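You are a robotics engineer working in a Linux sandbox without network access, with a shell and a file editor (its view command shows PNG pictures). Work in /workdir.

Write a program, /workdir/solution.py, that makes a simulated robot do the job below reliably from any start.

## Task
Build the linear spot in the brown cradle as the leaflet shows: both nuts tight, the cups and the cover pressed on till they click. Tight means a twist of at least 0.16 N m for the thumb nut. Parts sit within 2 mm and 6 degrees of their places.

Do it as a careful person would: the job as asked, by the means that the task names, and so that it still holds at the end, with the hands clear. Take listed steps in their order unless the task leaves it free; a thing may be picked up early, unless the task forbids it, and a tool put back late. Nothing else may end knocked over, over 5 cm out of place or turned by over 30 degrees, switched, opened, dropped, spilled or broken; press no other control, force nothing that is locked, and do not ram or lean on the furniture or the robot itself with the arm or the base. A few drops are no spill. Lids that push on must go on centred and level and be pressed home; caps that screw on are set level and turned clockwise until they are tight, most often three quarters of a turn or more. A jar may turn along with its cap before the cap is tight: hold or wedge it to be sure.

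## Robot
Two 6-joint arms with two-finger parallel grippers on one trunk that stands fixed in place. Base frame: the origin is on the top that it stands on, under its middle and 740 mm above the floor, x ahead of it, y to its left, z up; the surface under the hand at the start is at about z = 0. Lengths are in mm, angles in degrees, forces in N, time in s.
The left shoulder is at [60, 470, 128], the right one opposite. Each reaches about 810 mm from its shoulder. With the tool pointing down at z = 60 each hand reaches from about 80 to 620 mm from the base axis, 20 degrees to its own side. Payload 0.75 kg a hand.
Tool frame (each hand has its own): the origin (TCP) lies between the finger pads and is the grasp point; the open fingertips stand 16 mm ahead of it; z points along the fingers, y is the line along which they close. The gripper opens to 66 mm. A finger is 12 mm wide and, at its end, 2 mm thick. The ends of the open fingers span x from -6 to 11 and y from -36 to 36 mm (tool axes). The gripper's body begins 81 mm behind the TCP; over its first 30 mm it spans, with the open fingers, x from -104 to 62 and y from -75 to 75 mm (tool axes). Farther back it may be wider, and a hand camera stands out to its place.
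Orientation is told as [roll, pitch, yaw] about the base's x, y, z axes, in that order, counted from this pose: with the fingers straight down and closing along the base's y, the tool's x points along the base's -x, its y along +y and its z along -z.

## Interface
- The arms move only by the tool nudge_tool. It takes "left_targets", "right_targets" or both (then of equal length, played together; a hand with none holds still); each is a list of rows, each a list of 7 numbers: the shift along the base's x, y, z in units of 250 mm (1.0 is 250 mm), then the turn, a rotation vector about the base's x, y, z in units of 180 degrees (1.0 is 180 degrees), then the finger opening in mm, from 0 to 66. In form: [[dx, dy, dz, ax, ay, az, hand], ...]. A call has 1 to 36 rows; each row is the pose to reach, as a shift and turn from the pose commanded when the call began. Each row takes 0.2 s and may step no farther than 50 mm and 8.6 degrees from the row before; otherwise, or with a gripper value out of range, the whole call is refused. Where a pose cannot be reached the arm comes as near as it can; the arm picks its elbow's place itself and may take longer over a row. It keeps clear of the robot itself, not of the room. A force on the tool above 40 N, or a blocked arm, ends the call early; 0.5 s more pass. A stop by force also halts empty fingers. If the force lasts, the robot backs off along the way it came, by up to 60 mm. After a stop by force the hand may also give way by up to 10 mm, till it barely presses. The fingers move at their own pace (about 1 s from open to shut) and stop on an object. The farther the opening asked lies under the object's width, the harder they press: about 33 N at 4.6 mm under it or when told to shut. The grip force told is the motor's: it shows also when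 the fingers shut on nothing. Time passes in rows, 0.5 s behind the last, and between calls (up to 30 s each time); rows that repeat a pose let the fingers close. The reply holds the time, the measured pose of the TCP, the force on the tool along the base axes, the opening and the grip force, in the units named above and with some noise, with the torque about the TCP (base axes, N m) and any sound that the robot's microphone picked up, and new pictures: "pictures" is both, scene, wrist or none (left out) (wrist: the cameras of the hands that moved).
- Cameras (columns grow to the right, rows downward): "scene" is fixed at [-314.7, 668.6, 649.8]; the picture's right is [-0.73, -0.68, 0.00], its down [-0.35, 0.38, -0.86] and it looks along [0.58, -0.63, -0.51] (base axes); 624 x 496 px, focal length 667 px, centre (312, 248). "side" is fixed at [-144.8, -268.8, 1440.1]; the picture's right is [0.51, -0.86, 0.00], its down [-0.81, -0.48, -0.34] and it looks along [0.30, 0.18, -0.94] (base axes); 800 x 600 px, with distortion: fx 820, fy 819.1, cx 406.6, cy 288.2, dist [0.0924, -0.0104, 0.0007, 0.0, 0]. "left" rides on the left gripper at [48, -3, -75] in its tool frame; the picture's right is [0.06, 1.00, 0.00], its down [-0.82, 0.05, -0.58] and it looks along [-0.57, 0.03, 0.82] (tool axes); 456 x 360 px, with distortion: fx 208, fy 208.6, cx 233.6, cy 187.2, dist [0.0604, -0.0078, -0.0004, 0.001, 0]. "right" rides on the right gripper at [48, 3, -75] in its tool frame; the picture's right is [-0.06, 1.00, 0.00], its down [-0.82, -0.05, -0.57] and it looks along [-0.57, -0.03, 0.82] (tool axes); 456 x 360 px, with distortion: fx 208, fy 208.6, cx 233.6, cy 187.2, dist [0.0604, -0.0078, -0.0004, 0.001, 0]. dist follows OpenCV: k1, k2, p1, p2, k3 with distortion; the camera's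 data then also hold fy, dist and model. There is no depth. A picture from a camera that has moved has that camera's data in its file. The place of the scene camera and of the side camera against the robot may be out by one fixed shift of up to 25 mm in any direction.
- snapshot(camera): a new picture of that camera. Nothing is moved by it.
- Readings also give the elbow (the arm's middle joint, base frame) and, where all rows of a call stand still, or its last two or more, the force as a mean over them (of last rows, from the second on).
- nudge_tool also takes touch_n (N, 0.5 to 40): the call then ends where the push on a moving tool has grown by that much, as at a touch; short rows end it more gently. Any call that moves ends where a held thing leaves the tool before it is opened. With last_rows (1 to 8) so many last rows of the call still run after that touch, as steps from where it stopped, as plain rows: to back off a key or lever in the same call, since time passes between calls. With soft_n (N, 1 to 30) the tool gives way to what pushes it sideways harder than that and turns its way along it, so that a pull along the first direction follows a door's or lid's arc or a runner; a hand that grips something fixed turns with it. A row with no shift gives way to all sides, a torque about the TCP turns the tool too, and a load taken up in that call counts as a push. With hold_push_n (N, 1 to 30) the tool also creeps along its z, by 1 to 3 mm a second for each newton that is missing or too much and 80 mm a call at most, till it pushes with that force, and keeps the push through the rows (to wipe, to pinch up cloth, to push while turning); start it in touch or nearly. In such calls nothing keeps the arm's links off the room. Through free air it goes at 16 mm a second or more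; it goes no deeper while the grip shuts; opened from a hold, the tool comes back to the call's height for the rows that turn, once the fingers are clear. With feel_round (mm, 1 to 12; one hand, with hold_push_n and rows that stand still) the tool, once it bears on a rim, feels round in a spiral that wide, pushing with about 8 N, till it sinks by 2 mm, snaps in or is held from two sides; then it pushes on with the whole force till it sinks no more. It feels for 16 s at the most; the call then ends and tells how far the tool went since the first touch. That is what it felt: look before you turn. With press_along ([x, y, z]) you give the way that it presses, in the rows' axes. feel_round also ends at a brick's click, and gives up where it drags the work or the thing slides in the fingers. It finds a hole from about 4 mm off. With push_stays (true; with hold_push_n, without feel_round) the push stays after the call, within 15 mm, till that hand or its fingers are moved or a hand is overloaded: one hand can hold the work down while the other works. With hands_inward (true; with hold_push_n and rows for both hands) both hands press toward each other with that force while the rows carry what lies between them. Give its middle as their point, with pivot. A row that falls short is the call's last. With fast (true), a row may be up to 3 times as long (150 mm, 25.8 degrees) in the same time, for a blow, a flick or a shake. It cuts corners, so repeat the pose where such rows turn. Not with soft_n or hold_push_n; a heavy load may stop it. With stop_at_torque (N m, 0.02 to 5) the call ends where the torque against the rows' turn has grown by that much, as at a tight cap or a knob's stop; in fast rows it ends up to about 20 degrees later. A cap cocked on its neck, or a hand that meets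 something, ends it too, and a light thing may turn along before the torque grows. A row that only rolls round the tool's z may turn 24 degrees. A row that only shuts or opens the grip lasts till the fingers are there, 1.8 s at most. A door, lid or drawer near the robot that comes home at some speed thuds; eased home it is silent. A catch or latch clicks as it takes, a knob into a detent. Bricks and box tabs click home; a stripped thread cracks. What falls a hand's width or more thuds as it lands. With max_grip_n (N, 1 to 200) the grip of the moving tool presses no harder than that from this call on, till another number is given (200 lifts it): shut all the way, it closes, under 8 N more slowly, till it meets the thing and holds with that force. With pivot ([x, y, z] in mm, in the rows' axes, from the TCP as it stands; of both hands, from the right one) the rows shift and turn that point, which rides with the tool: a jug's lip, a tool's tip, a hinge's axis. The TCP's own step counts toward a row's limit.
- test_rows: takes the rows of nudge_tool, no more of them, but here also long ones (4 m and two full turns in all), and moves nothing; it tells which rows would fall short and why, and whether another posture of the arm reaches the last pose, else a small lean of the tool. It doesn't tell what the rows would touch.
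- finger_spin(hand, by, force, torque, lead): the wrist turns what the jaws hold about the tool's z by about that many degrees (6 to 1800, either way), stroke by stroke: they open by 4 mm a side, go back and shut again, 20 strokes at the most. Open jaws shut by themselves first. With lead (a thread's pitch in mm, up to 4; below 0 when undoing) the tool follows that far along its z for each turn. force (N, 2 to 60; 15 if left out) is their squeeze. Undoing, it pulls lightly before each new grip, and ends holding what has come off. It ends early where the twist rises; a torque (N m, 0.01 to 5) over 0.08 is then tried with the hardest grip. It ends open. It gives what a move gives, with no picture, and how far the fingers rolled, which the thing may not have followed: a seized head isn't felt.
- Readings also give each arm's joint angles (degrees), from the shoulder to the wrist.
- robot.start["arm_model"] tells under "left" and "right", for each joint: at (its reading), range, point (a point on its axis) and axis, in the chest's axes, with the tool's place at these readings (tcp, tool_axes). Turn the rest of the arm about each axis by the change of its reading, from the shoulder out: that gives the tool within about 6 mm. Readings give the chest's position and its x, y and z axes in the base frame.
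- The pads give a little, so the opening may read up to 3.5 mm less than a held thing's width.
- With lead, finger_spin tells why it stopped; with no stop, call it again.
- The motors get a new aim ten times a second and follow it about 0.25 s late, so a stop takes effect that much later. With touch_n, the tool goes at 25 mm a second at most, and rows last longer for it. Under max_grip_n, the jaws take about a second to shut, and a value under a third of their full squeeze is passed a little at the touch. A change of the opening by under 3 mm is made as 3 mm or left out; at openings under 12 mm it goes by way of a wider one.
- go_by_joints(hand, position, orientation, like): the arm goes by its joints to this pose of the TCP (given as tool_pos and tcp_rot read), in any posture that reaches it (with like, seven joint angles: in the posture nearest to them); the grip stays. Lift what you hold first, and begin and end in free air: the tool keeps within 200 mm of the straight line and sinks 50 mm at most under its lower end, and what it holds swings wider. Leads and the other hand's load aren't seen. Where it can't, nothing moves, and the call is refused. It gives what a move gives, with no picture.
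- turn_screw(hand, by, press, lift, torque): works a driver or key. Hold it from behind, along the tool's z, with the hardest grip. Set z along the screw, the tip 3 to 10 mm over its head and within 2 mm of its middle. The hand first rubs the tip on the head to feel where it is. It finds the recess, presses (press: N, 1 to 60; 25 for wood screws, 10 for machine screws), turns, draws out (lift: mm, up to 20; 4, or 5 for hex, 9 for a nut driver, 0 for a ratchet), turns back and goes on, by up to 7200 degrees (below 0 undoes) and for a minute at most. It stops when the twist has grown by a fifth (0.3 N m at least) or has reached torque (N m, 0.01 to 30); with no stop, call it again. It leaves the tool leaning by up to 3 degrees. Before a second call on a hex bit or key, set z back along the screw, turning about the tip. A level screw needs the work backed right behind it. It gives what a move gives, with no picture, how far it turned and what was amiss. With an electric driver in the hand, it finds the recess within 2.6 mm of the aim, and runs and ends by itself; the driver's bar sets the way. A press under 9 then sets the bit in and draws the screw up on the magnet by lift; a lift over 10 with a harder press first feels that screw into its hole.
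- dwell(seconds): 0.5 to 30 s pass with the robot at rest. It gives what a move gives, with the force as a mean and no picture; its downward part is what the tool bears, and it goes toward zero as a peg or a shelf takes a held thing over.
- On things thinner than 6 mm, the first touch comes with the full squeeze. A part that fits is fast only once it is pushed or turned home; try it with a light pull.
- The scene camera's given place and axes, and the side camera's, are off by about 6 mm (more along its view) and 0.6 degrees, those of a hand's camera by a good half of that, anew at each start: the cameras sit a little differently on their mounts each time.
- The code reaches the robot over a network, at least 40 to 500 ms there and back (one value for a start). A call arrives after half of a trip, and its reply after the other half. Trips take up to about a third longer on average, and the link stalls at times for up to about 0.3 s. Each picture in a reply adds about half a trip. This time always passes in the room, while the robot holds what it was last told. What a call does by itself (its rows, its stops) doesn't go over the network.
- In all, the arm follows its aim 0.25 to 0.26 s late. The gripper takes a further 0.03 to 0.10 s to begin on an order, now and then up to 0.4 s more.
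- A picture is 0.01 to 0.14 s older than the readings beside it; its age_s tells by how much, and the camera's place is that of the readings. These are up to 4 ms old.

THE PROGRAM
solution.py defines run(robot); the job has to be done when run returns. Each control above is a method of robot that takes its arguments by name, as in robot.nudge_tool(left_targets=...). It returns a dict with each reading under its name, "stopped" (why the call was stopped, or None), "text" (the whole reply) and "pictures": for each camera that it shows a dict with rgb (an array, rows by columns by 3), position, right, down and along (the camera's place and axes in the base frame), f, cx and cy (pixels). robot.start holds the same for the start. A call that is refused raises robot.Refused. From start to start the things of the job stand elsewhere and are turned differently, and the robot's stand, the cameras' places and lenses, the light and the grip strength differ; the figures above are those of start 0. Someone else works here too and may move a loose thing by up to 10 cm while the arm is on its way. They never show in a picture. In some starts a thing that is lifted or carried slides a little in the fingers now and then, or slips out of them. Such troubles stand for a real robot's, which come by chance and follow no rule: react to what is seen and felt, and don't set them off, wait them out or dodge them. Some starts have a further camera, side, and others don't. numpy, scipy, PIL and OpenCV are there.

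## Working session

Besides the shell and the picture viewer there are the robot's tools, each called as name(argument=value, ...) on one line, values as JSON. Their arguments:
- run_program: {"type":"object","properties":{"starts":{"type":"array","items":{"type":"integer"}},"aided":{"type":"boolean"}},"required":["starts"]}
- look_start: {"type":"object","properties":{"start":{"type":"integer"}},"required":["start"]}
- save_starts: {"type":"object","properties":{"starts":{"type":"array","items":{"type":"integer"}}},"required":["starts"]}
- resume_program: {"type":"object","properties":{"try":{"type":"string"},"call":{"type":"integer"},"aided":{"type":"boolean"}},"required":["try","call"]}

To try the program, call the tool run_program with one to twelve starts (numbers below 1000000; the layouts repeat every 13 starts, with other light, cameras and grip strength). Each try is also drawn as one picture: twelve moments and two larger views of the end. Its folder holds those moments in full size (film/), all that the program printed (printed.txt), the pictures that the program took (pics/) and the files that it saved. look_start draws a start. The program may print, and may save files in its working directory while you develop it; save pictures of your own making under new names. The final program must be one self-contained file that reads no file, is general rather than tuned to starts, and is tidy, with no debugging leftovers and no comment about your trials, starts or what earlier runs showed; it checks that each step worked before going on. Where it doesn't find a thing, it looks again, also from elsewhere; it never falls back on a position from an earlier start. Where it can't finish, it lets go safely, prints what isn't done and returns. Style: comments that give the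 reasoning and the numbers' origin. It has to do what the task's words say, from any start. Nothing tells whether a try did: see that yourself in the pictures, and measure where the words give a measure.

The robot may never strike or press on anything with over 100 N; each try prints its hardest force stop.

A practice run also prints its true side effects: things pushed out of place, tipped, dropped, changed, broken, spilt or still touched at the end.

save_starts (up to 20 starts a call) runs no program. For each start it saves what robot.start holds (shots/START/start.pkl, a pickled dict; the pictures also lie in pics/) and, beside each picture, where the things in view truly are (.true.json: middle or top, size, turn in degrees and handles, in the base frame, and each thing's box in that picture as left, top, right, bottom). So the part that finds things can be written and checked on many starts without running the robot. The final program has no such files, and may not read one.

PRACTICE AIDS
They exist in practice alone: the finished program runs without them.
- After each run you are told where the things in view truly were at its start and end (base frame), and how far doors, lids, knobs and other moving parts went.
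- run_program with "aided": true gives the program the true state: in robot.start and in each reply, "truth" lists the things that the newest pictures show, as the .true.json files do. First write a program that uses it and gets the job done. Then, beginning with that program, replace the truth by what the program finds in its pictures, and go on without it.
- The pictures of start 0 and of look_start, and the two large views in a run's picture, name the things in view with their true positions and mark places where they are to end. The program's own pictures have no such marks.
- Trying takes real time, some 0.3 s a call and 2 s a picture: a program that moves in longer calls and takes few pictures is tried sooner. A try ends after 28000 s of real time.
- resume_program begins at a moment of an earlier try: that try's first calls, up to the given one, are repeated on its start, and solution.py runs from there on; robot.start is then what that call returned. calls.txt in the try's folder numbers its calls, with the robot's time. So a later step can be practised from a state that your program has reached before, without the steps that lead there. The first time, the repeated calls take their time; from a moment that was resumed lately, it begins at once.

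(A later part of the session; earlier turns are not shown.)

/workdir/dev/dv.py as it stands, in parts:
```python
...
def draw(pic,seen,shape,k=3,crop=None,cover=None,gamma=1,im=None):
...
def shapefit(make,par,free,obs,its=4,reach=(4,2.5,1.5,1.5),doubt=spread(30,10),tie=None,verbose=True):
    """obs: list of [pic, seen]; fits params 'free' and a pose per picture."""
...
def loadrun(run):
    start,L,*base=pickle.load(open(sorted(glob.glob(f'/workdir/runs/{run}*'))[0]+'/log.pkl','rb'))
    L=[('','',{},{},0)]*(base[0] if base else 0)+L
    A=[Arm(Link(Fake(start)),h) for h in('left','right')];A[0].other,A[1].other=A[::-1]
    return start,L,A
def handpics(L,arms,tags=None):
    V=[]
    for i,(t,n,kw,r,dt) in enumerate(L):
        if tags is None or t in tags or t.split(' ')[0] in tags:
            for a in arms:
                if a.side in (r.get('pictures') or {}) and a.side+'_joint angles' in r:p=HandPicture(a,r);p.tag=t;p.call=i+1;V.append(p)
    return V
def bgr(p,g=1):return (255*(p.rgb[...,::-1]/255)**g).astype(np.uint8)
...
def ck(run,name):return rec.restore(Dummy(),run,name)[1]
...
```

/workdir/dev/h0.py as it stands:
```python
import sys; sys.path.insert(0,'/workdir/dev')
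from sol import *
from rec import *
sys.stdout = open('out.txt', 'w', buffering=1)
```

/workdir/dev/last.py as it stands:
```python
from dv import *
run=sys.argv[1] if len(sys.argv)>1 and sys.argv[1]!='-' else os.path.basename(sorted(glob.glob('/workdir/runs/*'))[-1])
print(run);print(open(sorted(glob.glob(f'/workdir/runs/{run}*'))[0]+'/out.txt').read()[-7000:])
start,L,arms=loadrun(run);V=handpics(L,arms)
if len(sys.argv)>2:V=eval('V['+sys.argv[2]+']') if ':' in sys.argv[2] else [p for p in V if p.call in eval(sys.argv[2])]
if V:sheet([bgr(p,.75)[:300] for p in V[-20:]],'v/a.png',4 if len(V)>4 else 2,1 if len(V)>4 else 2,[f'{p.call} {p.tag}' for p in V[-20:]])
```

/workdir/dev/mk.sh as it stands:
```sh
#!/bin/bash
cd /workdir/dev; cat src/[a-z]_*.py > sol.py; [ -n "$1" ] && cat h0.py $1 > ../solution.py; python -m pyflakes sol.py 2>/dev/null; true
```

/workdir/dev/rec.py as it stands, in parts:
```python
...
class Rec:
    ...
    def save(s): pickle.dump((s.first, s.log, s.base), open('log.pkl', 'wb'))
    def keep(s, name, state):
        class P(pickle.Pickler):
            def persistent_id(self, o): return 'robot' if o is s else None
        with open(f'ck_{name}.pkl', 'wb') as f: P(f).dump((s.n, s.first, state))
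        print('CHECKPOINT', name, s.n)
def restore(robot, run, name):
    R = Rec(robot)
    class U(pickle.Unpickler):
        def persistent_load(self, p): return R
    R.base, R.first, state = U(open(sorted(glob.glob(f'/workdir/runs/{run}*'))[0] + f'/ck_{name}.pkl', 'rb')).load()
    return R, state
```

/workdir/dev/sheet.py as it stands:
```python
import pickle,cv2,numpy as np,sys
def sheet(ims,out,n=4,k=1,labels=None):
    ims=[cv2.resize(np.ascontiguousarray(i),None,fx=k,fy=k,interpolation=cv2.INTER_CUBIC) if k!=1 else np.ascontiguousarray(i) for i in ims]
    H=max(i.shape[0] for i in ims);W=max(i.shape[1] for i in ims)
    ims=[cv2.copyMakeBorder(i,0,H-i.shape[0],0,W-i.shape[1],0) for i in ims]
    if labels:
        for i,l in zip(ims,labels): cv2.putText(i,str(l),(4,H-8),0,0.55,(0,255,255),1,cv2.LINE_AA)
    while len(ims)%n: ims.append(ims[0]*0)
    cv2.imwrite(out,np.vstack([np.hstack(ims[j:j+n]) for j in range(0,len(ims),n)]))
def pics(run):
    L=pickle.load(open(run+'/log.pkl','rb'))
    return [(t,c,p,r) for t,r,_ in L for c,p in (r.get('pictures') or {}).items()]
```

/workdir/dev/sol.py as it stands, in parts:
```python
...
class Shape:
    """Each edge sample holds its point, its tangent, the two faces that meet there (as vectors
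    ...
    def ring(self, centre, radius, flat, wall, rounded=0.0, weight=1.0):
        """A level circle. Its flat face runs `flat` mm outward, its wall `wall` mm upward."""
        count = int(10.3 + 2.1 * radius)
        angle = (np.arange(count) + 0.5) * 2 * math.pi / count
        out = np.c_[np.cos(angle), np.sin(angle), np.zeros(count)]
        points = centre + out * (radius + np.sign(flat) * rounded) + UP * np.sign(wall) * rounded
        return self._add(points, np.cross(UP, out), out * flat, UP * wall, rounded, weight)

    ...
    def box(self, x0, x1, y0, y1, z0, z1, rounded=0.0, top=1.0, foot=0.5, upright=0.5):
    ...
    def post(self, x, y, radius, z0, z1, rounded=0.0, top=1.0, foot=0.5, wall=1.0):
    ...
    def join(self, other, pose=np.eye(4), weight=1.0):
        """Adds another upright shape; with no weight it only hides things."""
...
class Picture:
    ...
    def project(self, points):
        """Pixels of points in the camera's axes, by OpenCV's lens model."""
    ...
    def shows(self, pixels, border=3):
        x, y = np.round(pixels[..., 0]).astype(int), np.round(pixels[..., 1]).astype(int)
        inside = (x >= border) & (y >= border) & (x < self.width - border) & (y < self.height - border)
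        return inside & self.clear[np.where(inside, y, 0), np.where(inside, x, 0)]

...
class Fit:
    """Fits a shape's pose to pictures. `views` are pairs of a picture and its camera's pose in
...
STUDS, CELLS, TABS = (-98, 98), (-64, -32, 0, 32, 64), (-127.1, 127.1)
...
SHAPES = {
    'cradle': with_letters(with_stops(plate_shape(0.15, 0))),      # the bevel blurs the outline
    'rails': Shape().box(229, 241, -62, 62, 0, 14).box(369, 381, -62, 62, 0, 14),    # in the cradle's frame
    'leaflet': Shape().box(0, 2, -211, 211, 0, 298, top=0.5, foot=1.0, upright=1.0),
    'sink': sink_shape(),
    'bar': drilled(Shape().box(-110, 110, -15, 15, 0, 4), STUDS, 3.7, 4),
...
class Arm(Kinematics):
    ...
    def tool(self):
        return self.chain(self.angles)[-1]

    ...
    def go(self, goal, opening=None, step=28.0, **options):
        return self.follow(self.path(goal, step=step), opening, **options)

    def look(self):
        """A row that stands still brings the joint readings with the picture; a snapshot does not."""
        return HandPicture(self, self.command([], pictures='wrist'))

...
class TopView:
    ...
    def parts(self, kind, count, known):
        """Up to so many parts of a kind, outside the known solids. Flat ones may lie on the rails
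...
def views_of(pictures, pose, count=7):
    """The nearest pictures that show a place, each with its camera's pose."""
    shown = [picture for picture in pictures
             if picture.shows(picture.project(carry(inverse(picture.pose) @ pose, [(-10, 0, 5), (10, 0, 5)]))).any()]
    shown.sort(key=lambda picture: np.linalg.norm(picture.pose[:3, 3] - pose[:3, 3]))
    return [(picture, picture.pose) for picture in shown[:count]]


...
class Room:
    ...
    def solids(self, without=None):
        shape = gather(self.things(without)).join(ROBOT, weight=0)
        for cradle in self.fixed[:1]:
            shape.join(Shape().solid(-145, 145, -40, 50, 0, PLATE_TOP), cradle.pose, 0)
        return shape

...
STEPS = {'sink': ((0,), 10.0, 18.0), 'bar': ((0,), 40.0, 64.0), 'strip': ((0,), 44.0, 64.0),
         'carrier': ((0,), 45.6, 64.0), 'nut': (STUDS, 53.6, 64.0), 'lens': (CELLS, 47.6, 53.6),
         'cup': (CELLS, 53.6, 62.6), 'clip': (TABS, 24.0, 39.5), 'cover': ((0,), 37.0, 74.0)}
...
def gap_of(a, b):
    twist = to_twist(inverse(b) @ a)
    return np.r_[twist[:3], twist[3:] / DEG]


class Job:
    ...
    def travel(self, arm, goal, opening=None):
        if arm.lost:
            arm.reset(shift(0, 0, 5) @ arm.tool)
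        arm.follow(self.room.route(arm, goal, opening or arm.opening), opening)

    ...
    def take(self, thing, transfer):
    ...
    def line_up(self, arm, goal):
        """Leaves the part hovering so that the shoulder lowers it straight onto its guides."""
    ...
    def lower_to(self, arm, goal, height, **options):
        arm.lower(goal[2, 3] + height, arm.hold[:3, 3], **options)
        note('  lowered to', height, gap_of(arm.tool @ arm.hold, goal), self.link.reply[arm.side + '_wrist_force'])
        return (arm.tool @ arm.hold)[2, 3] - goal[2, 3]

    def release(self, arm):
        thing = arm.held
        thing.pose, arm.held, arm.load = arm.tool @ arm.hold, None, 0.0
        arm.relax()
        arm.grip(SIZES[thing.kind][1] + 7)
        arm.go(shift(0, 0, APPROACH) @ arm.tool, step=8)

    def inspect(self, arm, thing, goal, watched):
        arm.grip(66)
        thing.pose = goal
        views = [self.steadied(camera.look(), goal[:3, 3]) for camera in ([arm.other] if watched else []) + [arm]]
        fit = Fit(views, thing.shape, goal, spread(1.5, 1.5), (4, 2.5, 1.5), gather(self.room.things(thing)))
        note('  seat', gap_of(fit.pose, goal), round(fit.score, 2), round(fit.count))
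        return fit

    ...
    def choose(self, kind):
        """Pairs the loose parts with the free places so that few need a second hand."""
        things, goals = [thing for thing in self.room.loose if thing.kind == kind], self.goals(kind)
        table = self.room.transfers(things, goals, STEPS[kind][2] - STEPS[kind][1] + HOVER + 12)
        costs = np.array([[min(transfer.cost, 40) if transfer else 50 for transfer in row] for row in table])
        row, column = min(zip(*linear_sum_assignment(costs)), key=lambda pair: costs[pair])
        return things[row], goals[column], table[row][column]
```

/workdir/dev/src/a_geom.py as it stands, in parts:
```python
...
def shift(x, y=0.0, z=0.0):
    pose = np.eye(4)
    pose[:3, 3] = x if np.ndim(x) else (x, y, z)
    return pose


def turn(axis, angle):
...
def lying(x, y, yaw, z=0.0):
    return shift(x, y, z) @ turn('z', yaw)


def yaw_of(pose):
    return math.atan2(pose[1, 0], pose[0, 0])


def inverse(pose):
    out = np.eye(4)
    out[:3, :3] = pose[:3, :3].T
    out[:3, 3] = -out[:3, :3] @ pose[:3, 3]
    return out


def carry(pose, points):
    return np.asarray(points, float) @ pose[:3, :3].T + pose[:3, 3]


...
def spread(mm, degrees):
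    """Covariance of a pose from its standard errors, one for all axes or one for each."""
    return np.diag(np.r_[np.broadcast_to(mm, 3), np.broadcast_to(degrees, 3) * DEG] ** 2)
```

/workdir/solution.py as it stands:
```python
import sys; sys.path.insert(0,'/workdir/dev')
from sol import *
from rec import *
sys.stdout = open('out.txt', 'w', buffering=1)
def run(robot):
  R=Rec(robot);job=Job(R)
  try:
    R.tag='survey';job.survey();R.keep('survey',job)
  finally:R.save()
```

run_program(starts=[0,2,5,7])

```text
start 0: the program ran to its end; ended at 174 s after 82 calls; force stops 0; side effects: none; picture: runs/012_start0/film.png
truly, at the start (base frame, mm): heat sink middle [77.0, 219.0, 27.0], turned 77.0 degrees; copper bar middle [220.0, 327.0, 2.0], turned -98.0 degrees; led strip middle [362.0, 295.0, 15.0], turned -90.0 degrees; lens carrier middle [450.0, 237.0, 4.0], turned 155.0 degrees; spring clip middle [563.0, -363.0, 8.0], turned 99.0 degrees; spring clip middle [292.0, -386.0, 8.0], turned -79.0 degrees; cell lens middle [113.0, -3.0, 8.0], turned -161.0 degrees; cell lens middle [256.0, -12.0, 8.0], turned -151.0 degrees; cell lens middle [467.0, -465.0, 8.0], turned 14.0 degrees; cell lens middle [462.0, 24.0, 8.0], turned -163.0 degrees; thumb nut middle [268.0, 160.0, 7.0], turned 98.0 degrees; thumb nut middle [434.0, 72.0, 7.0], turned 114.0 degrees; glare cup middle [491.0, -43.0, 10.0], turned -69.0 degrees; glare cup middle [385.0, -164.0, 10.0], turned -94.0 degrees; glare cup middle [219.0, -342.0, 10.0], turned 174.0 degrees; glare cup middle [325.0, -279.0, 10.0], turned 169.0 degrees
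truly, at the end (base frame, mm): heat sink middle [77.0, 219.0, 27.0], turned 77.0 degrees; copper bar middle [220.0, 327.0, 2.0], turned -98.0 degrees; led strip middle [362.0, 295.0, 15.0], turned -90.0 degrees; lens carrier middle [450.0, 237.0, 4.0], turned 155.0 degrees; spring clip middle [563.0, -363.0, 8.0], turned 99.0 degrees; spring clip middle [292.0, -386.0, 8.0], turned -79.0 degrees; cell lens middle [113.0, -3.0, 8.0], turned -161.0 degrees; cell lens middle [256.0, -12.0, 8.0], turned -151.0 degrees; cell lens middle [467.0, -465.0, 8.0], turned 14.0 degrees; thumb nut middle [268.0, 160.0, 7.0], turned 98.0 degrees; thumb nut middle [434.0, 72.0, 7.0], turned 114.0 degrees; glare cup middle [491.0, -43.0, 10.0], turned -69.0 degrees; glare cup middle [385.0, -164.0, 10.0], turned -94.0 degrees; glare cup middle [219.0, -342.0, 10.0], turned 174.0 degrees; glare cup middle [325.0, -279.0, 10.0], turned 169.0 degrees; glare cup middle [265.0, -178.0, 10.0], turned -26.0 degrees

start 2: the program ran to its end; ended at 172 s after 82 calls; force stops 0; side effects: none; picture: runs/012_start2/film.png
truly, at the start (base frame, mm): heat sink middle [194.0, 326.0, 27.0], turned 81.0 degrees; copper bar middle [355.0, 270.0, 16.0], turned -86.0 degrees; led strip middle [529.0, 175.0, 1.0], turned -92.0 degrees; lens carrier middle [258.0, 0.0, 4.0], turned -65.0 degrees; spring clip middle [378.0, -574.0, 8.0], turned -58.0 degrees; spring clip middle [634.0, -286.0, 8.0], turned -109.0 degrees; cell lens middle [239.0, -336.0, 8.0], turned 153.0 degrees; cell lens middle [468.0, -94.0, 8.0], turned 17.0 degrees; cell lens middle [191.0, -363.0, 8.0], turned 123.0 degrees; cell lens middle [384.0, -417.0, 8.0], turned 13.0 degrees; thumb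 nut middle [109.0, 21.0, 7.0], turned -9.0 degrees; thumb nut middle [362.0, -231.0, 7.0], turned -157.0 degrees; glare cup middle [321.0, -492.0, 10.0], turned 60.0 degrees; glare cup middle [224.0, -151.0, 10.0], turned -17.0 degrees; glare cup middle [349.0, -315.0, 10.0], turned 75.0 degrees; glare cup middle [244.0, -384.0, 10.0], turned 9.0 degrees
truly, at the end (base frame, mm): heat sink middle [194.0, 326.0, 27.0], turned 81.0 degrees; copper bar middle [355.0, 270.0, 16.0], turned -86.0 degrees; led strip middle [529.0, 175.0, 1.0], turned -92.0 degrees; lens carrier middle [258.0, 0.0, 4.0], turned -65.0 degrees; spring clip middle [378.0, -574.0, 8.0], turned -58.0 degrees; spring clip middle [634.0, -286.0, 8.0], turned -109.0 degrees; cell lens middle [239.0, -336.0, 8.0], turned 153.0 degrees; cell lens middle [468.0, -94.0, 8.0], turned 17.0 degrees; cell lens middle [191.0, -363.0, 8.0], turned 123.0 degrees; cell lens middle [480.0, 18.0, 8.0], turned 24.0 degrees; cell lens middle [384.0, -417.0, 8.0], turned 13.0 degrees; thumb nut middle [109.0, 21.0, 7.0], turned -9.0 degrees; thumb nut middle [362.0, -231.0, 7.0], turned -157.0 degrees; glare cup middle [321.0, -492.0, 10.0], turned 60.0 degrees; glare cup middle [224.0, -151.0, 10.0], turned -17.0 degrees; glare cup middle [349.0, -315.0, 10.0], turned 75.0 degrees

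start 5: the program ran to its end; ended at 175 s after 82 calls; force stops 0; side effects: none; picture: runs/012_start5/film.png
truly, at the start (base frame, mm): heat sink middle [162.0, 276.0, 27.0], turned 46.0 degrees; copper bar middle [326.0, 271.0, 16.0], turned -100.0 degrees; led strip middle [412.0, 245.0, 15.0], turned -90.0 degrees; lens carrier middle [517.0, 329.0, 4.0], turned 54.0 degrees; spring clip middle [308.0, -382.0, 8.0], turned 87.0 degrees; spring clip middle [455.0, -307.0, 8.0], turned 124.0 degrees; cell lens middle [434.0, -202.0, 8.0], turned 164.0 degrees; cell lens middle [435.0, 85.0, 8.0], turned 49.0 degrees; cell lens middle [507.0, -40.0, 8.0], turned -160.0 degrees; cell lens middle [324.0, -452.0, 8.0], turned 79.0 degrees; cell lens middle [392.0, -304.0, 8.0], turned -52.0 degrees; thumb nut middle [314.0, -196.0, 7.0], turned -1.0 degrees; thumb nut middle [449.0, -79.0, 7.0], turned -86.0 degrees; glare cup middle [280.0, -145.0, 10.0], turned -150.0 degrees; glare cup middle [516.0, -110.0, 10.0], turned 127.0 degrees; glare cup middle [197.0, -412.0, 10.0], turned -90.0 degrees
truly, at the end (base frame, mm): heat sink middle [162.0, 276.0, 27.0], turned 46.0 degrees; copper bar middle [326.0, 271.0, 16.0], turned -100.0 degrees; led strip middle [412.0, 245.0, 15.0], turned -90.0 degrees; lens carrier middle [517.0, 329.0, 4.0], turned 54.0 degrees; spring clip middle [308.0, -382.0, 8.0], turned 87.0 degrees; spring clip middle [455.0, -307.0, 8.0], turned 124.0 degrees; cell lens middle [434.0, -202.0, 8.0], turned 164.0 degrees; cell lens middle [435.0, 85.0, 8.0], turned 49.0 degrees; cell lens middle [507.0, -40.0, 8.0], turned -160.0 degrees; cell lens middle [324.0, -452.0, 8.0], turned 79.0 degrees; cell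 lens middle [392.0, -304.0, 8.0], turned -52.0 degrees; thumb nut middle [314.0, -196.0, 7.0], turned -1.0 degrees; thumb nut middle [449.0, -79.0, 7.0], turned -86.0 degrees; glare cup middle [280.0, -145.0, 10.0], turned -150.0 degrees; glare cup middle [516.0, -110.0, 10.0], turned 127.0 degrees; glare cup middle [197.0, -412.0, 10.0], turned -90.0 degrees

start 7: the program ran to its end; ended at 173 s after 82 calls; force stops 0; side effects: none; picture: runs/012_start7/film.png
truly, at the start (base frame, mm): heat sink middle [243.0, 317.0, 27.0], turned 79.0 degrees; copper bar middle [335.0, 349.0, 16.0], turned -90.0 degrees; led strip middle [450.0, 363.0, 11.0], turned -76.0 degrees; lens carrier middle [544.0, 417.0, 4.0], turned 92.0 degrees; spring clip middle [211.0, -202.0, 8.0], turned 43.0 degrees; spring clip middle [286.0, -214.0, 8.0], turned -64.0 degrees; cell lens middle [456.0, 213.0, 8.0], turned 145.0 degrees; cell lens middle [279.0, 101.0, 8.0], turned 160.0 degrees; cell lens middle [214.0, -19.0, 8.0], turned 175.0 degrees; cell lens middle [303.0, -377.0, 8.0], turned 169.0 degrees; cell lens middle [141.0, -334.0, 8.0], turned -73.0 degrees; thumb nut middle [293.0, -74.0, 7.0], turned 117.0 degrees; thumb nut middle [225.0, -64.0, 7.0], turned -23.0 degrees; glare cup middle [141.0, 25.0, 10.0], turned 139.0 degrees; glare cup middle [500.0, -96.0, 10.0], turned 17.0 degrees; glare cup middle [512.0, 48.0, 10.0], turned -90.0 degrees
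truly, at the end (base frame, mm): heat sink middle [243.0, 317.0, 27.0], turned 79.0 degrees; copper bar middle [335.0, 349.0, 16.0], turned -90.0 degrees; led strip middle [450.0, 363.0, 11.0], turned -76.0 degrees; lens carrier middle [544.0, 417.0, 4.0], turned 92.0 degrees; spring clip middle [211.0, -202.0, 8.0], turned 43.0 degrees; spring clip middle [286.0, -214.0, 8.0], turned -64.0 degrees; cell lens middle [279.0, 101.0, 8.0], turned 160.0 degrees; cell lens middle [214.0, -19.0, 8.0], turned 175.0 degrees; cell lens middle [303.0, -377.0, 8.0], turned 169.0 degrees; cell lens middle [141.0, -334.0, 8.0], turned -73.0 degrees; thumb nut middle [293.0, -74.0, 7.0], turned 117.0 degrees; thumb nut middle [225.0, -64.0, 7.0], turned -23.0 degrees; glare cup middle [141.0, 25.0, 10.0], turned 139.0 degrees; glare cup middle [500.0, -96.0, 10.0], turned 17.0 degrees; glare cup middle [512.0, 48.0, 10.0], turned -90.0 degrees; glare cup middle [285.0, -130.0, 10.0], turned -41.0 degrees
```

```bash
cd /workdir/dev; cat ../runs/012_start*/out.txt; cat > x3.py <<'E'
def run(robot):
  R,job=restore(robot,'012_start0','survey')
  try:
    for kind in ('sink','bar','strip','carrier'):
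      R.tag=kind
      for attempt in range(2):
        thing,goal,tr=job.choose(kind);arm=tr.arm;print(kind,R.n,round(job.link.reply['t']),arm.side,tr.cost,tr.grasp[:3,3],tr.gap)
        try: job.take(thing,tr);break
        except Trouble as e:
          print(e);job.travel(arm,shift(0,0,120)@arm.tool,66);job.room.loose.remove(thing);job.room.loose+=TopView([arm.look()]).parts(kind,1,job.room.solids())
      goal=tr.goal;w=job.line_up(arm,goal);d=STEPS[kind][2]-STEPS[kind][1]
      R.keep(kind+'_hover',(job,arm,goal,w))
      h=job.lower_to(arm,goal,d);h=job.lower_to(arm,goal,d-5)
      if h>d-2: print('BLOCKED');arm.look();arm.other.look();return
      arm.go(shift(0,0,-1.5)@goal@inverse(arm.hold),step=3);print(' down',gap_of(arm.tool@arm.hold,goal))
      job.release(arm);f=job.inspect(arm,thing,goal,w);thing.pose=lying(*f.pose[:2,3],yaw_of(f.pose),goal[2,3]);job.room.loose.remove(thing);job.room.built.append(thing)
      R.keep(kind,job)
  except Exception: print(traceback.format_exc())
  finally:R.save()
E
./mk.sh x3.py
```

```text
calibration 0.99 0.93 [329.09 -12.84] [('clip', np.float64(0.73))] 19
CHECKPOINT survey 82
calibration 0.99 0.95 [378.4  -62.22] [] 19
CHECKPOINT survey 82
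calibration 0.98 0.92 [377.16 -59.78] [('sink', np.float64(0.8)), ('clip', np.float64(0.75))] 18
CHECKPOINT survey 82
calibration 0.97 0.92 [378.57  38.86] [('sink', np.float64(0.79)), ('clip', np.float64(0.73)), ('cup', np.float64(0.77))] 18
CHECKPOINT survey 82
```

resume_program(try="012_start0", call=82)

```text
start 0: the program ran to its end; ended at 568 s after 159 calls; force stops 0; side effects: none; picture: runs/013_start0/film.png
truly, at the start (base frame, mm): heat sink middle [77.0, 219.0, 27.0], turned 77.0 degrees; copper bar middle [220.0, 327.0, 2.0], turned -98.0 degrees; led strip middle [362.0, 295.0, 15.0], turned -90.0 degrees; lens carrier middle [450.0, 237.0, 4.0], turned 155.0 degrees; spring clip middle [563.0, -363.0, 8.0], turned 99.0 degrees; spring clip middle [292.0, -386.0, 8.0], turned -79.0 degrees; cell lens middle [113.0, -3.0, 8.0], turned -161.0 degrees; cell lens middle [256.0, -12.0, 8.0], turned -151.0 degrees; cell lens middle [467.0, -465.0, 8.0], turned 14.0 degrees; cell lens middle [462.0, 24.0, 8.0], turned -163.0 degrees; thumb nut middle [268.0, 160.0, 7.0], turned 98.0 degrees; thumb nut middle [434.0, 72.0, 7.0], turned 114.0 degrees; glare cup middle [491.0, -43.0, 10.0], turned -69.0 degrees; glare cup middle [385.0, -164.0, 10.0], turned -94.0 degrees; glare cup middle [219.0, -342.0, 10.0], turned 174.0 degrees; glare cup middle [325.0, -279.0, 10.0], turned 169.0 degrees
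truly, at the end (base frame, mm): heat sink middle [330.0, -11.0, 37.0], turned 90.0 degrees; copper bar middle [331.0, -11.0, 42.0], turned -90.0 degrees; led strip middle [331.0, -11.0, 45.0], turned -90.0 degrees; lens carrier middle [331.0, -11.0, 50.0], turned 90.0 degrees; spring clip middle [563.0, -363.0, 8.0], turned 99.0 degrees; spring clip middle [292.0, -386.0, 8.0], turned -79.0 degrees; cell lens middle [113.0, -3.0, 8.0], turned -161.0 degrees; cell lens middle [256.0, -12.0, 8.0], turned -151.0 degrees; cell lens middle [467.0, -465.0, 8.0], turned 14.0 degrees; cell lens middle [462.0, 24.0, 8.0], turned -163.0 degrees; thumb nut middle [268.0, 160.0, 7.0], turned 98.0 degrees; thumb nut middle [434.0, 72.0, 7.0], turned 114.0 degrees; glare cup middle [491.0, -43.0, 10.0], turned -69.0 degrees; glare cup middle [385.0, -164.0, 10.0], turned -94.0 degrees; glare cup middle [219.0, -342.0, 10.0], turned 174.0 degrees; glare cup middle [325.0, -279.0, 10.0], turned 169.0 degrees
```

```bash
cd /workdir/dev; python last.py
```

```text
013_start0
sink 82 174 left 0.5922638938178152 [ 1.01  0.   31.15] 9.0
  refit sink [ 4.    0.69 -2.13  0.23  0.13 -0.04] 0.93 134
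  refit sink [ 1.01  0.18  0.    0.37 -0.06  0.02] 0.97 130
  at grasp [ 1.84 -0.64  1.34  0.15  0.73  0.48]
  width 35.6
  in hand [ 0.6  -0.14  1.06  0.11  0.72 -0.08] 0.93 117 35.6
  lifted [ 0.1   0.14  0.14 -0.01  0.01  0.17]
  in hand [ 0.41  0.02  0.08  0.01 -0.04 -0.03] 0.94 117 35.6
  in hand [-0.62  0.23  0.26  0.44 -0.07  0.02] 0.89 117 35.6
  watch [-146.42  -28.91  132.86]
   steadied right [0.23 0.21 0.14 0.01 0.01 0.  ] 1.0 70
   steadied left [ 0.17 -0.15  0.17 -0.    0.01  0.02] 0.95 55
   alone [-1.43  1.17 -0.04 -0.17 -0.49  0.07] 0.55 86
   alone [ 0.25 -0.23 -0.17 -0.05  0.17 -0.04] 0.9 117
  measured [-1.34 -0.14 -0.01  0.16 -0.07 -0.02] 0.66 off [-1.58 -1.8   2.96 -0.1   0.31 -0.02]
  settled True sccccc [ 0.05 -0.02 -0.02]
   steadied right [-0.02  0.11 -0.06  0.06  0.01  0.02] 1.0 74
   steadied left [ 0.12 -0.14  0.34 -0.01  0.02 -0.  ] 0.96 69
   alone [-0.14  0.19  0.51 -0.02 -0.21  0.64] 0.51 85
   alone [ 0.26 -0.06 -0.25 -0.2   0.   -0.04] 0.93 116
  measured [ 0.04 -0.03 -0.18 -0.12 -0.01 -0.03] 0.64 off [ 0.66  0.4   3.77  0.04 -0.31  0.03]
  settled True  [-0.03  0.03  0.  ]
CHECKPOINT sink_hover 111
  lowered to 8.0 [ 0.97  0.29  7.63 -0.08 -0.27  0.09] [0.1, -2.1, -0.1]
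  lowered to 3.0 [ 1.64 -0.3   4.66 -0.29 -0.25  0.  ] [-0.2, 0.8, -0.5]
 down [ 3.65  0.27  1.24  0.29 -0.77  0.05]
   steadied right [ 0.06  0.01 -0.11  0.01  0.    0.05] 1.0 74
   steadied left [ 0.27  0.14  0.21 -0.02  0.01  0.  ] 0.99 96
  seat [-0.08  0.32 -0.51  0.22 -0.11 -0.17] 0.82 247
CHECKPOINT sink 120
bar 120 265 left 5.83888690109012 [-1.39  0.   18.49] 9.0
  refit bar [ 1.21  0.27 -0.89 -0.09  0.11 -0.  ] 1.0 62
  refit bar [ 0.56 -0.04 -0.52 -0.16 -0.25  0.01] 0.97 70
  at grasp [-0.2   1.41 -1.4  -0.11  0.   -0.79]
  width 29.4
  in hand [ 0.31  1.64 -0.31 -0.04 -0.08  0.37] 0.97 66 29.4
  lifted [-0.11  0.12  0.05  0.05 -0.11  0.04]
  in hand [ 0.49  0.23 -0.02 -0.02  0.02 -0.21] 0.99 66 29.4
  in hand [0.24 0.05 0.23 0.2  0.18 0.06] 0.95 66 29.4
  watch [-139.87  -19.62   84.7 ]
   steadied right [ 0.1  -0.03 -0.14  0.03  0.06  0.02] 0.88 136
   steadied left [ 0.04 -0.13  0.14 -0.02  0.    0.  ] 0.97 47
   alone [-3.44  0.43  1.03  0.69  0.41  0.48] 0.88 121
   alone [ 0.73 -0.2   0.35 -0.03  0.49  0.12] 1.0 66
  measured [-3.11 -0.35  1.47  0.4   0.19  0.14] 0.88 off [-2.02 -1.14  5.99  0.51 -0.01  0.22]
  settled True sscccc [ 0.05 -0.16  0.02]
   steadied right [ 0.13  0.26 -0.24 -0.01  0.03  0.01] 0.85 158
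   steadied left [ 0.05 -0.1  -0.06 -0.   -0.    0.02] 0.99 39
   alone [-0.    0.05  0.03  0.19 -0.02  0.02] 0.88 128
   alone [ 0.16  0.12 -0.18 -0.06 -0.24 -0.01] 1.0 65
  measured [ 0.1   0.03  0.04  0.14 -0.08 -0.02] 0.92 off [ 1.01  0.75 10.93  0.79 -0.94 -0.05]
  settled True  [-0.16  0.11  0.05]
CHECKPOINT bar_hover 151
  lowered to 24.0 [ 1.44  0.83 24.16  0.34 -0.37  0.01] [-0.9, 2.0, -0.4]
  lowered to 19.0 [ 1.4   0.9  18.26  0.07 -0.07  0.03] [-0.2, 0.1, 0.4]
 down [ 1.16  0.42 -0.12  0.1  -0.36 -0.05]
   steadied right [ 0.21  0.25  0.24  0.06  0.02 -0.08] 0.72 112
   steadied left [ 0.33 -0.07 -0.04 -0.03  0.12 -0.01] 0.91 184
  seat [ 1.2   0.43 -0.18  0.13  0.09  0.24] 0.95 138
CHECKPOINT bar 160
strip 160 368 left 4.2807472126186035 [-1.39  0.   15.69] 9.0
  refit strip [ 0.12  0.03 -0.26  0.03  0.02  0.11] 0.96 44
  refit strip [ 0.01  0.16 -0.05  0.05 -0.09 -0.01] 0.93 44
  at grasp [ 0.94 -1.5   2.05  0.52 -0.12 -0.46]
  width 28.7
  in hand [-0.01 -0.52 -0.06  0.4   0.05  0.18] 0.94 42 28.7
  lifted [-0.02  0.22  0.03 -0.11 -0.06  0.11]
  in hand [ 0.06 -0.01 -0.1   0.4  -0.07  0.01] 0.96 42 28.7
  in hand [-0.03 -0.01  0.09  0.39  0.03 -0.07] 0.96 42 28.7
  watch [-139.87  -19.62   84.7 ]
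   steadied right [ 0.13 -0.11 -0.14  0.11 -0.06 -0.05] 0.85 202
   steadied left [ 0.01 -0.04  0.04 -0.    0.    0.  ] 0.98 50
   alone [-1.01 -0.87  0.54  2.66  0.5   0.51] 0.78 47
   alone [-0.18 -0.03  0.12  0.28  0.04  0.07] 0.96 44
  measured [-0.13 -0.08  0.09  2.82  0.14  0.04] 0.84 off [ 0.5   0.44  3.95  2.93  0.38 -0.16]
  settled True ssc [-0.01  0.05 -0.05]
   steadied right [ 0.09  0.07 -0.15  0.12 -0.05 -0.02] 0.87 231
   steadied left [-0.06 -0.11  0.05 -0.01  0.01  0.01] 0.99 44
   alone [-0.29 -0.37 -0.13  0.32  0.04  0.11] 0.82 54
   alone [-0.05  0.11 -0.01 -0.09 -0.13  0.03] 1.0 44
  measured [ 0.18  0.08 -0.33  0.44 -0.03  0.  ] 0.88 off [ 1.17  0.68  9.59  1.11 -0.94  0.07]
  settled True ccssccc [-0.17 -0.03  0.07]
CHECKPOINT strip_hover 193
  lowered to 20.0 [-0.5   0.34 19.51  0.06  0.25 -0.02] [-0.9, 2.0, 2.1]
  lowered to 15.0 [ 0.25  0.36 15.6  -0.01  0.35 -0.01] [0.0, -0.8, 2.2]
 down [ 1.78  0.55  5.31  0.1  -0.39 -0.21]
   steadied right [-0.    0.13  0.21  0.02 -0.01  0.  ] 0.74 117
   steadied left [ 0.21 -0.19 -0.   -0.02  0.16  0.09] 0.94 177
  seat [ 1.2   0.09  0.52  0.22 -0.02 -0.15] 0.99 53
CHECKPOINT strip 202
carrier 202 467 left 1.7910155846636244 [-1.39  0.   19.69] 9.0
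  refit carrier [-0.05  0.07  0.47  0.02  0.06  0.06] 1.0 181
  refit carrier [-0.09  0.13 -0.27  0.03 -0.   -0.01] 1.0 203
  at grasp [-0.2   0.07  1.38 -0.07  0.08 -0.29]
  width 31.0
  in hand [ 0.04  0.77 -0.07  0.1  -0.   -0.07] 1.0 194 31.0
  lifted [-0.    0.25 -0.16 -0.08 -0.21  0.47]
  in hand [ 0.    0.01 -0.02  0.09 -0.03  0.  ] 1.0 194 31.0
  in hand [ 0.01  0.01 -0.01  0.03  0.02  0.01] 1.0 194 31.0
  watch [-139.87  -19.62   84.7 ]
   steadied right [-0.14  0.09  0.23  0.04 -0.04  0.04] 0.75 134
   steadied left [ 0.08 -0.08  0.02 -0.01 -0.01 -0.  ] 0.98 41
   alone [-0.03  0.43 -0.05 -0.06 -0.06 -0.03] 0.96 200
   alone [-0.07 -0.09 -0.02 -0.09 -0.    0.  ] 0.99 194
  measured [-0.09 -0.09  0.07 -0.39 -0.04  0.04] 0.98 off [ 1.79 -0.44  2.87 -0.32 -0.09 -0.15]
  settled True scccc [ 0.01 -0.05  0.14]
   steadied right [-0.41 -0.05  0.14  0.03 -0.02 -0.01] 0.76 121
   steadied left [ 0.24 -0.    0.06 -0.   -0.01  0.01] 0.97 50
   alone [ 0.16  0.2  -0.06  0.26 -0.32 -0.08] 0.97 205
   alone [ 0.1  -0.18 -0.09  0.09 -0.23 -0.01] 1.0 193
  measured [ 0.07 -0.15  0.    0.07 -0.26  0.02] 0.97 off [-0.1  -0.17  0.19 -0.38 -0.21 -0.09]
  settled True  [ 0.18 -0.1   0.12]
CHECKPOINT carrier_hover 232
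  lowered to 18.4 [ 0.46 -0.33 16.67 -0.48 -0.22 -0.06] [-1.3, 1.5, 1.5]
  lowered to 13.399999999999999 [ 1.19  0.26 12.89 -0.53 -0.18 -0.02] [0.6, -0.2, 0.5]
 down [ 1.52  0.81  0.6  -0.07 -0.31  0.12]
   steadied right [-0.68 -0.1  -0.2  -0.12 -0.02  0.18] 0.69 93
   steadied left [ 0.06 -0.1   0.01  0.    0.04  0.02] 0.92 83
  seat [ 0.98  0.9   1.26 -0.41  0.24  0.16] 0.97 353
CHECKPOINT carrier 241
```

```bash
cd /workdir/dev; cat >> dv.py <<'E'
def runpics(run,name):
    st=ck(run,name);job=st[0] if isinstance(st,tuple) else st;start,L,_=loadrun(run);return job,handpics(L,job.arms),L
def zoom(p,P,shape,r=70,k=5,at=(0,0,0),cover=None,g=.7,marks=True):
    seen=inverse(p.pose)@P;c=p.project(carry(seen,at));im=draw(p,seen,shape,k,cover=cover,gamma=g) if marks else cv2.resize(bgr(p,g),None,fx=k,fy=k,interpolation=cv2.INTER_CUBIC)
    return cv2.getRectSubPix(im,(2*r*k,int(1.5*r*k)),tuple(map(float,(c+.5)*k)))
E
cat > t.py <<'E'
from dv import *
job,V,L=runpics('013_start0','carrier');print([(p.call,p.arm.side[0]) for p in V])
S=job.room.built[0].pose;G={p.call:p for p in V}
W=[p for p in V if p.arm.side=='right']
e=np.sign(S[1,0])*-100
ims=[zoom(W[2],S,SHAPES['sink'],60,6,(e,0,25),marks=m) for m in(0,1)]+[cv2.resize(bgr(W[2],.7),(720,540))]
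ims+=[zoom(W[4],S,SHAPES['sink'],50,7,(e,0,40),marks=0)[:540,:720],zoom(W[-1],S,SHAPES['sink'],50,7,(e,0,40),marks=0)[:540,:720],cv2.resize(bgr(V[-1],.7),(720,540))]
sheet(ims,'v/a.png',3,1)
E
python t.py
```

```text
[(84, 'l'), (87, 'l'), (95, 'l'), (97, 'l'), (99, 'l'), (102, 'r'), (103, 'l'), (110, 'r'), (111, 'l'), (119, 'r'), (120, 'l'), (123, 'l'), (126, 'l'), (135, 'l'), (137, 'l'), (139, 'l'), (142, 'r'), (143, 'l'), (150, 'r'), (151, 'l'), (159, 'r'), (160, 'l'), (163, 'l'), (166, 'l'), (173, 'l'), (175, 'l'), (177, 'l'), (180, 'r'), (181, 'l'), (185, 'r'), (186, 'l'), (201, 'r'), (202, 'l'), (205, 'l'), (208, 'l'), (217, 'l'), (219, 'l'), (221, 'l'), (224, 'r'), (225, 'l'), (231, 'r'), (232, 'l'), (240, 'r'), (241, 'l')]
```

View /workdir/dev/v/a.png

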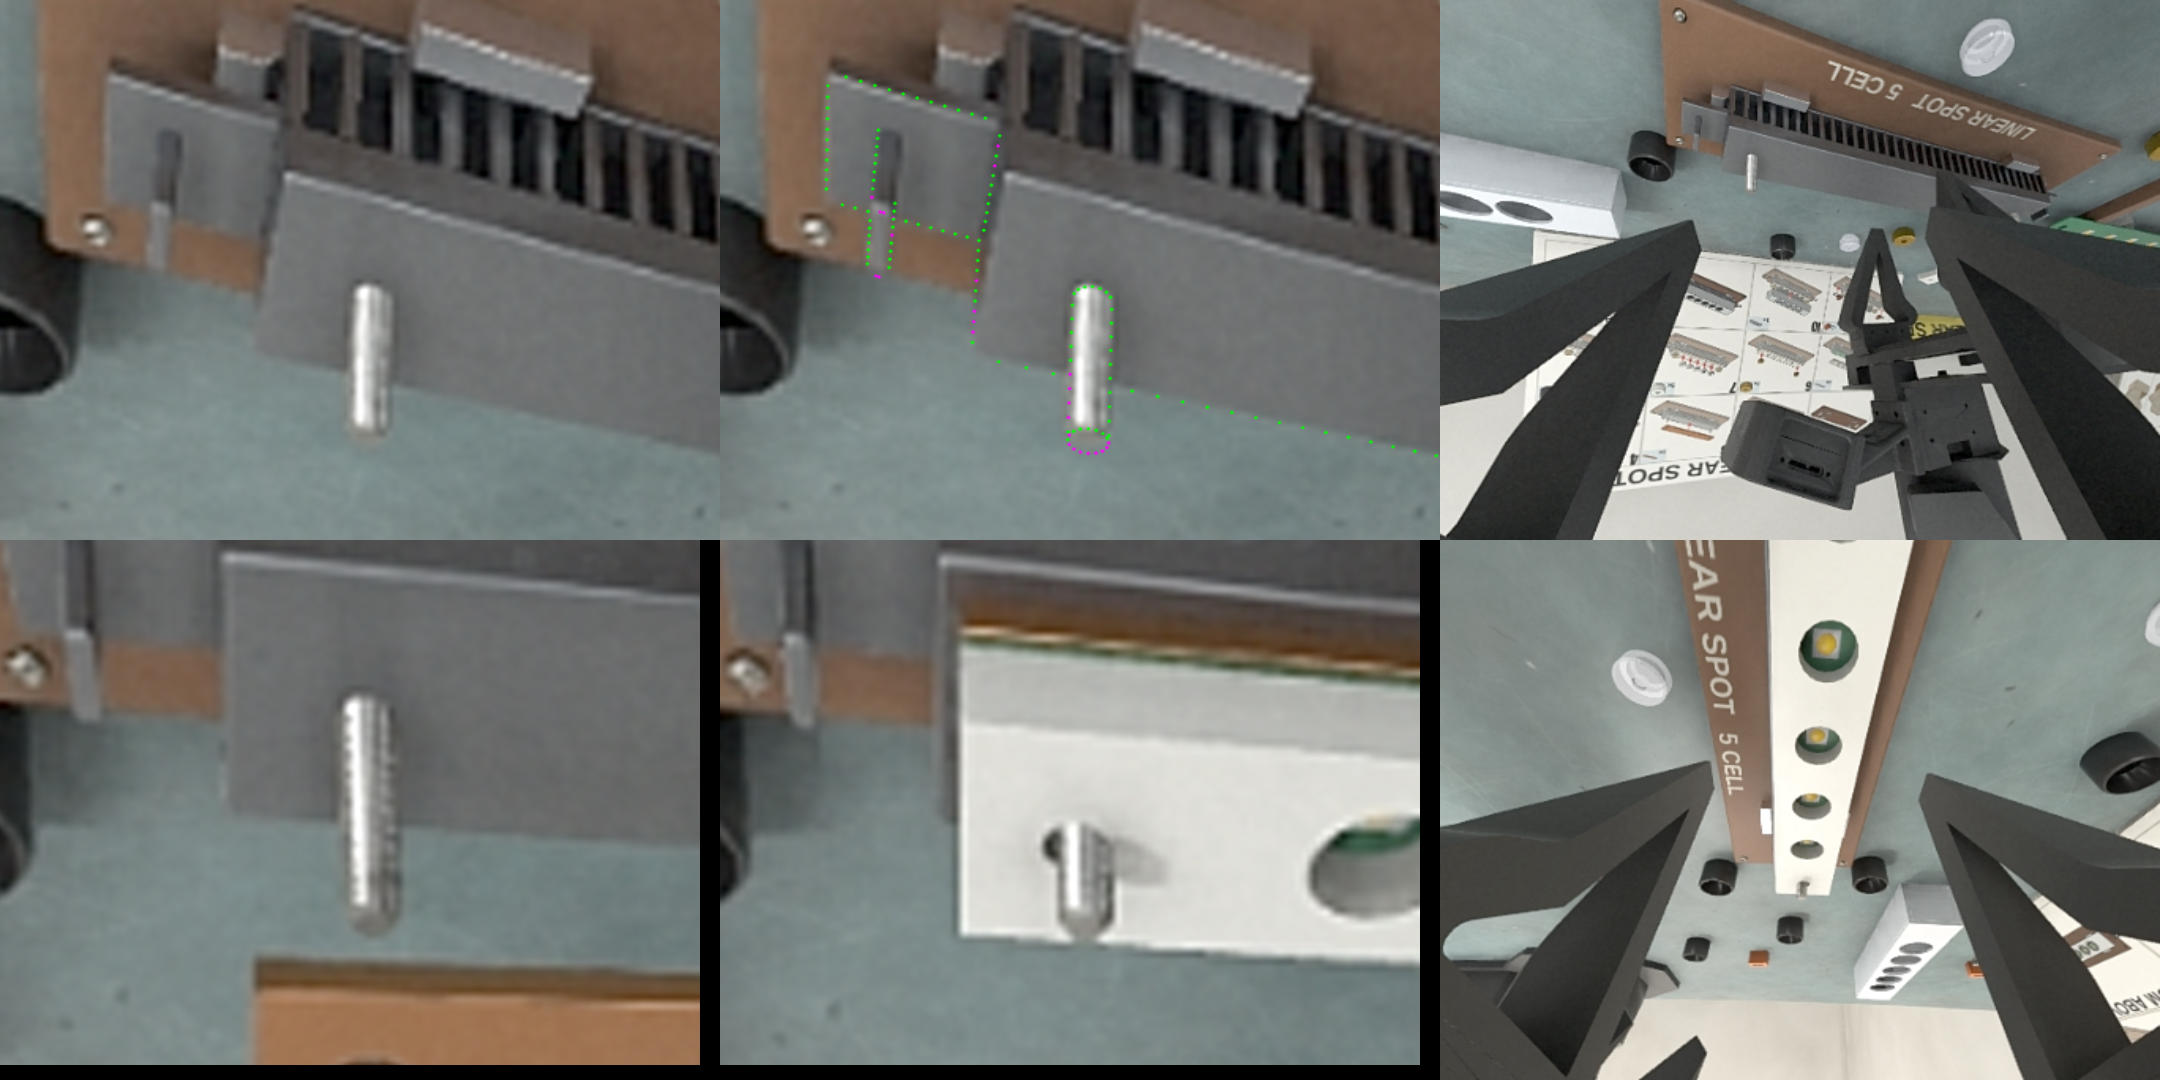

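```bash
cd /workdir/dev; cat > t.py <<'E'
from dv import *
job,V,L=runpics('013_start0','carrier');S=job.room.built[0].pose;G={p.call:p for p in V}
def mk(hl,hw,h,rs,zs,rt,le,lw,lh,t0,t1,tw,th):
    shape = Shape().box(-hl, hl, -hw, hw, 0, h, 0.0, foot=0, upright=0.3)
    for stud, angle in zip(STUDS, (0, math.pi)):
        shape.post(stud, 0, rs, h, zs, top=0,foot=0.3).ring((stud,0,54),rt,-rt,-2,0,.3)
        end = Shape().box(hl, le, -lw, lw, lh-3, lh, top=0.3, foot=0, upright=0)
        shape.join(end.box(t0,t1, -tw, tw, lh, th, top=0.5, foot=0, upright=0.5), turn('z', angle))
    return shape
par=dict(hl=112,hw=18,h=30,rs=2.9,zs=52,rt=1.8,le=135,lw=11,lh=14,t0=125.7,t1=128.5,tw=6,th=29.5)
obs=[]
for c in (119,120,142,150,143,151):
    p=G[c];obs.append([p,inverse(p.pose)@S,spread((1,.5,.3),.15)])
for s in (0,2,5,7):
    j,W,_=runpics(f'012_start{s}','survey');P=[t for t in j.room.loose if t.kind=='sink'][0].pose;P=lying(*P[:2,3],yaw_of(P))
    for p,_ in views_of(W,P,5):obs.append([p,inverse(p.pose)@P,spread((1.5,.7,.4),.2)])
par=shapefit(mk,par,['hl','hw','h','rs','rt','le','lw','lh','t0','t1','tw','th'],obs,reach=(2.5,2,1.5,1.5,1.5))
sh=mk(**par);ims=[]
for o in obs[:1]+obs[2:3]+obs[6:]:
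    p=o[0];f=Fit([(p,p.pose)],sh,p.pose@o[1],o[2]);f0=Fit([(p,p.pose)],SHAPES['sink'],p.pose@o[1],o[2]);print(round(f.score,2),round(f0.score,2),end=' | ')
    e=min((-105,105),key=lambda e:np.linalg.norm(carry(inverse(p.pose)@f.pose,(e,0,30)))+1e3*(not p.shows(p.project(carry(inverse(p.pose)@f.pose,(e,0,30))),20)))
    ims.append(zoom(p,f.pose,sh,40,5,(e,0,30)))
sheet(ims[:8],'v/a.png',4,1)
E
python t.py
```

```text
rms 0.204 hl=113.13(0.08) hw=17.75(0.03) h=29.54(0.12) rs=2.37(0.03) rt=2.08(0.19) le=135.41(0.22) lw=10.96(0.13) lh=14.74(0.20) t0=126.10(0.12) t1=128.52(0.12) tw=5.71(0.13) th=28.74(0.23)
0.91 0.82 | 0.96 0.74 | 0.97 0.92 | 1.0 0.0 | 1.0 1.0 | 0.98 0.97 | 0.96 0.93 | 0.94 0.82 | 0.92 0.82 | 0.94 0.93 | 0.95 0.92 | 0.95 0.92 | 0.9 0.86 | 0.95 0.82 | 0.91 0.78 | 0.92 0.86 | 0.88 0.79 | 0.73 0.67 | 0.8 0.59 | 0.92 0.89 | 0.92 0.87 | 
```

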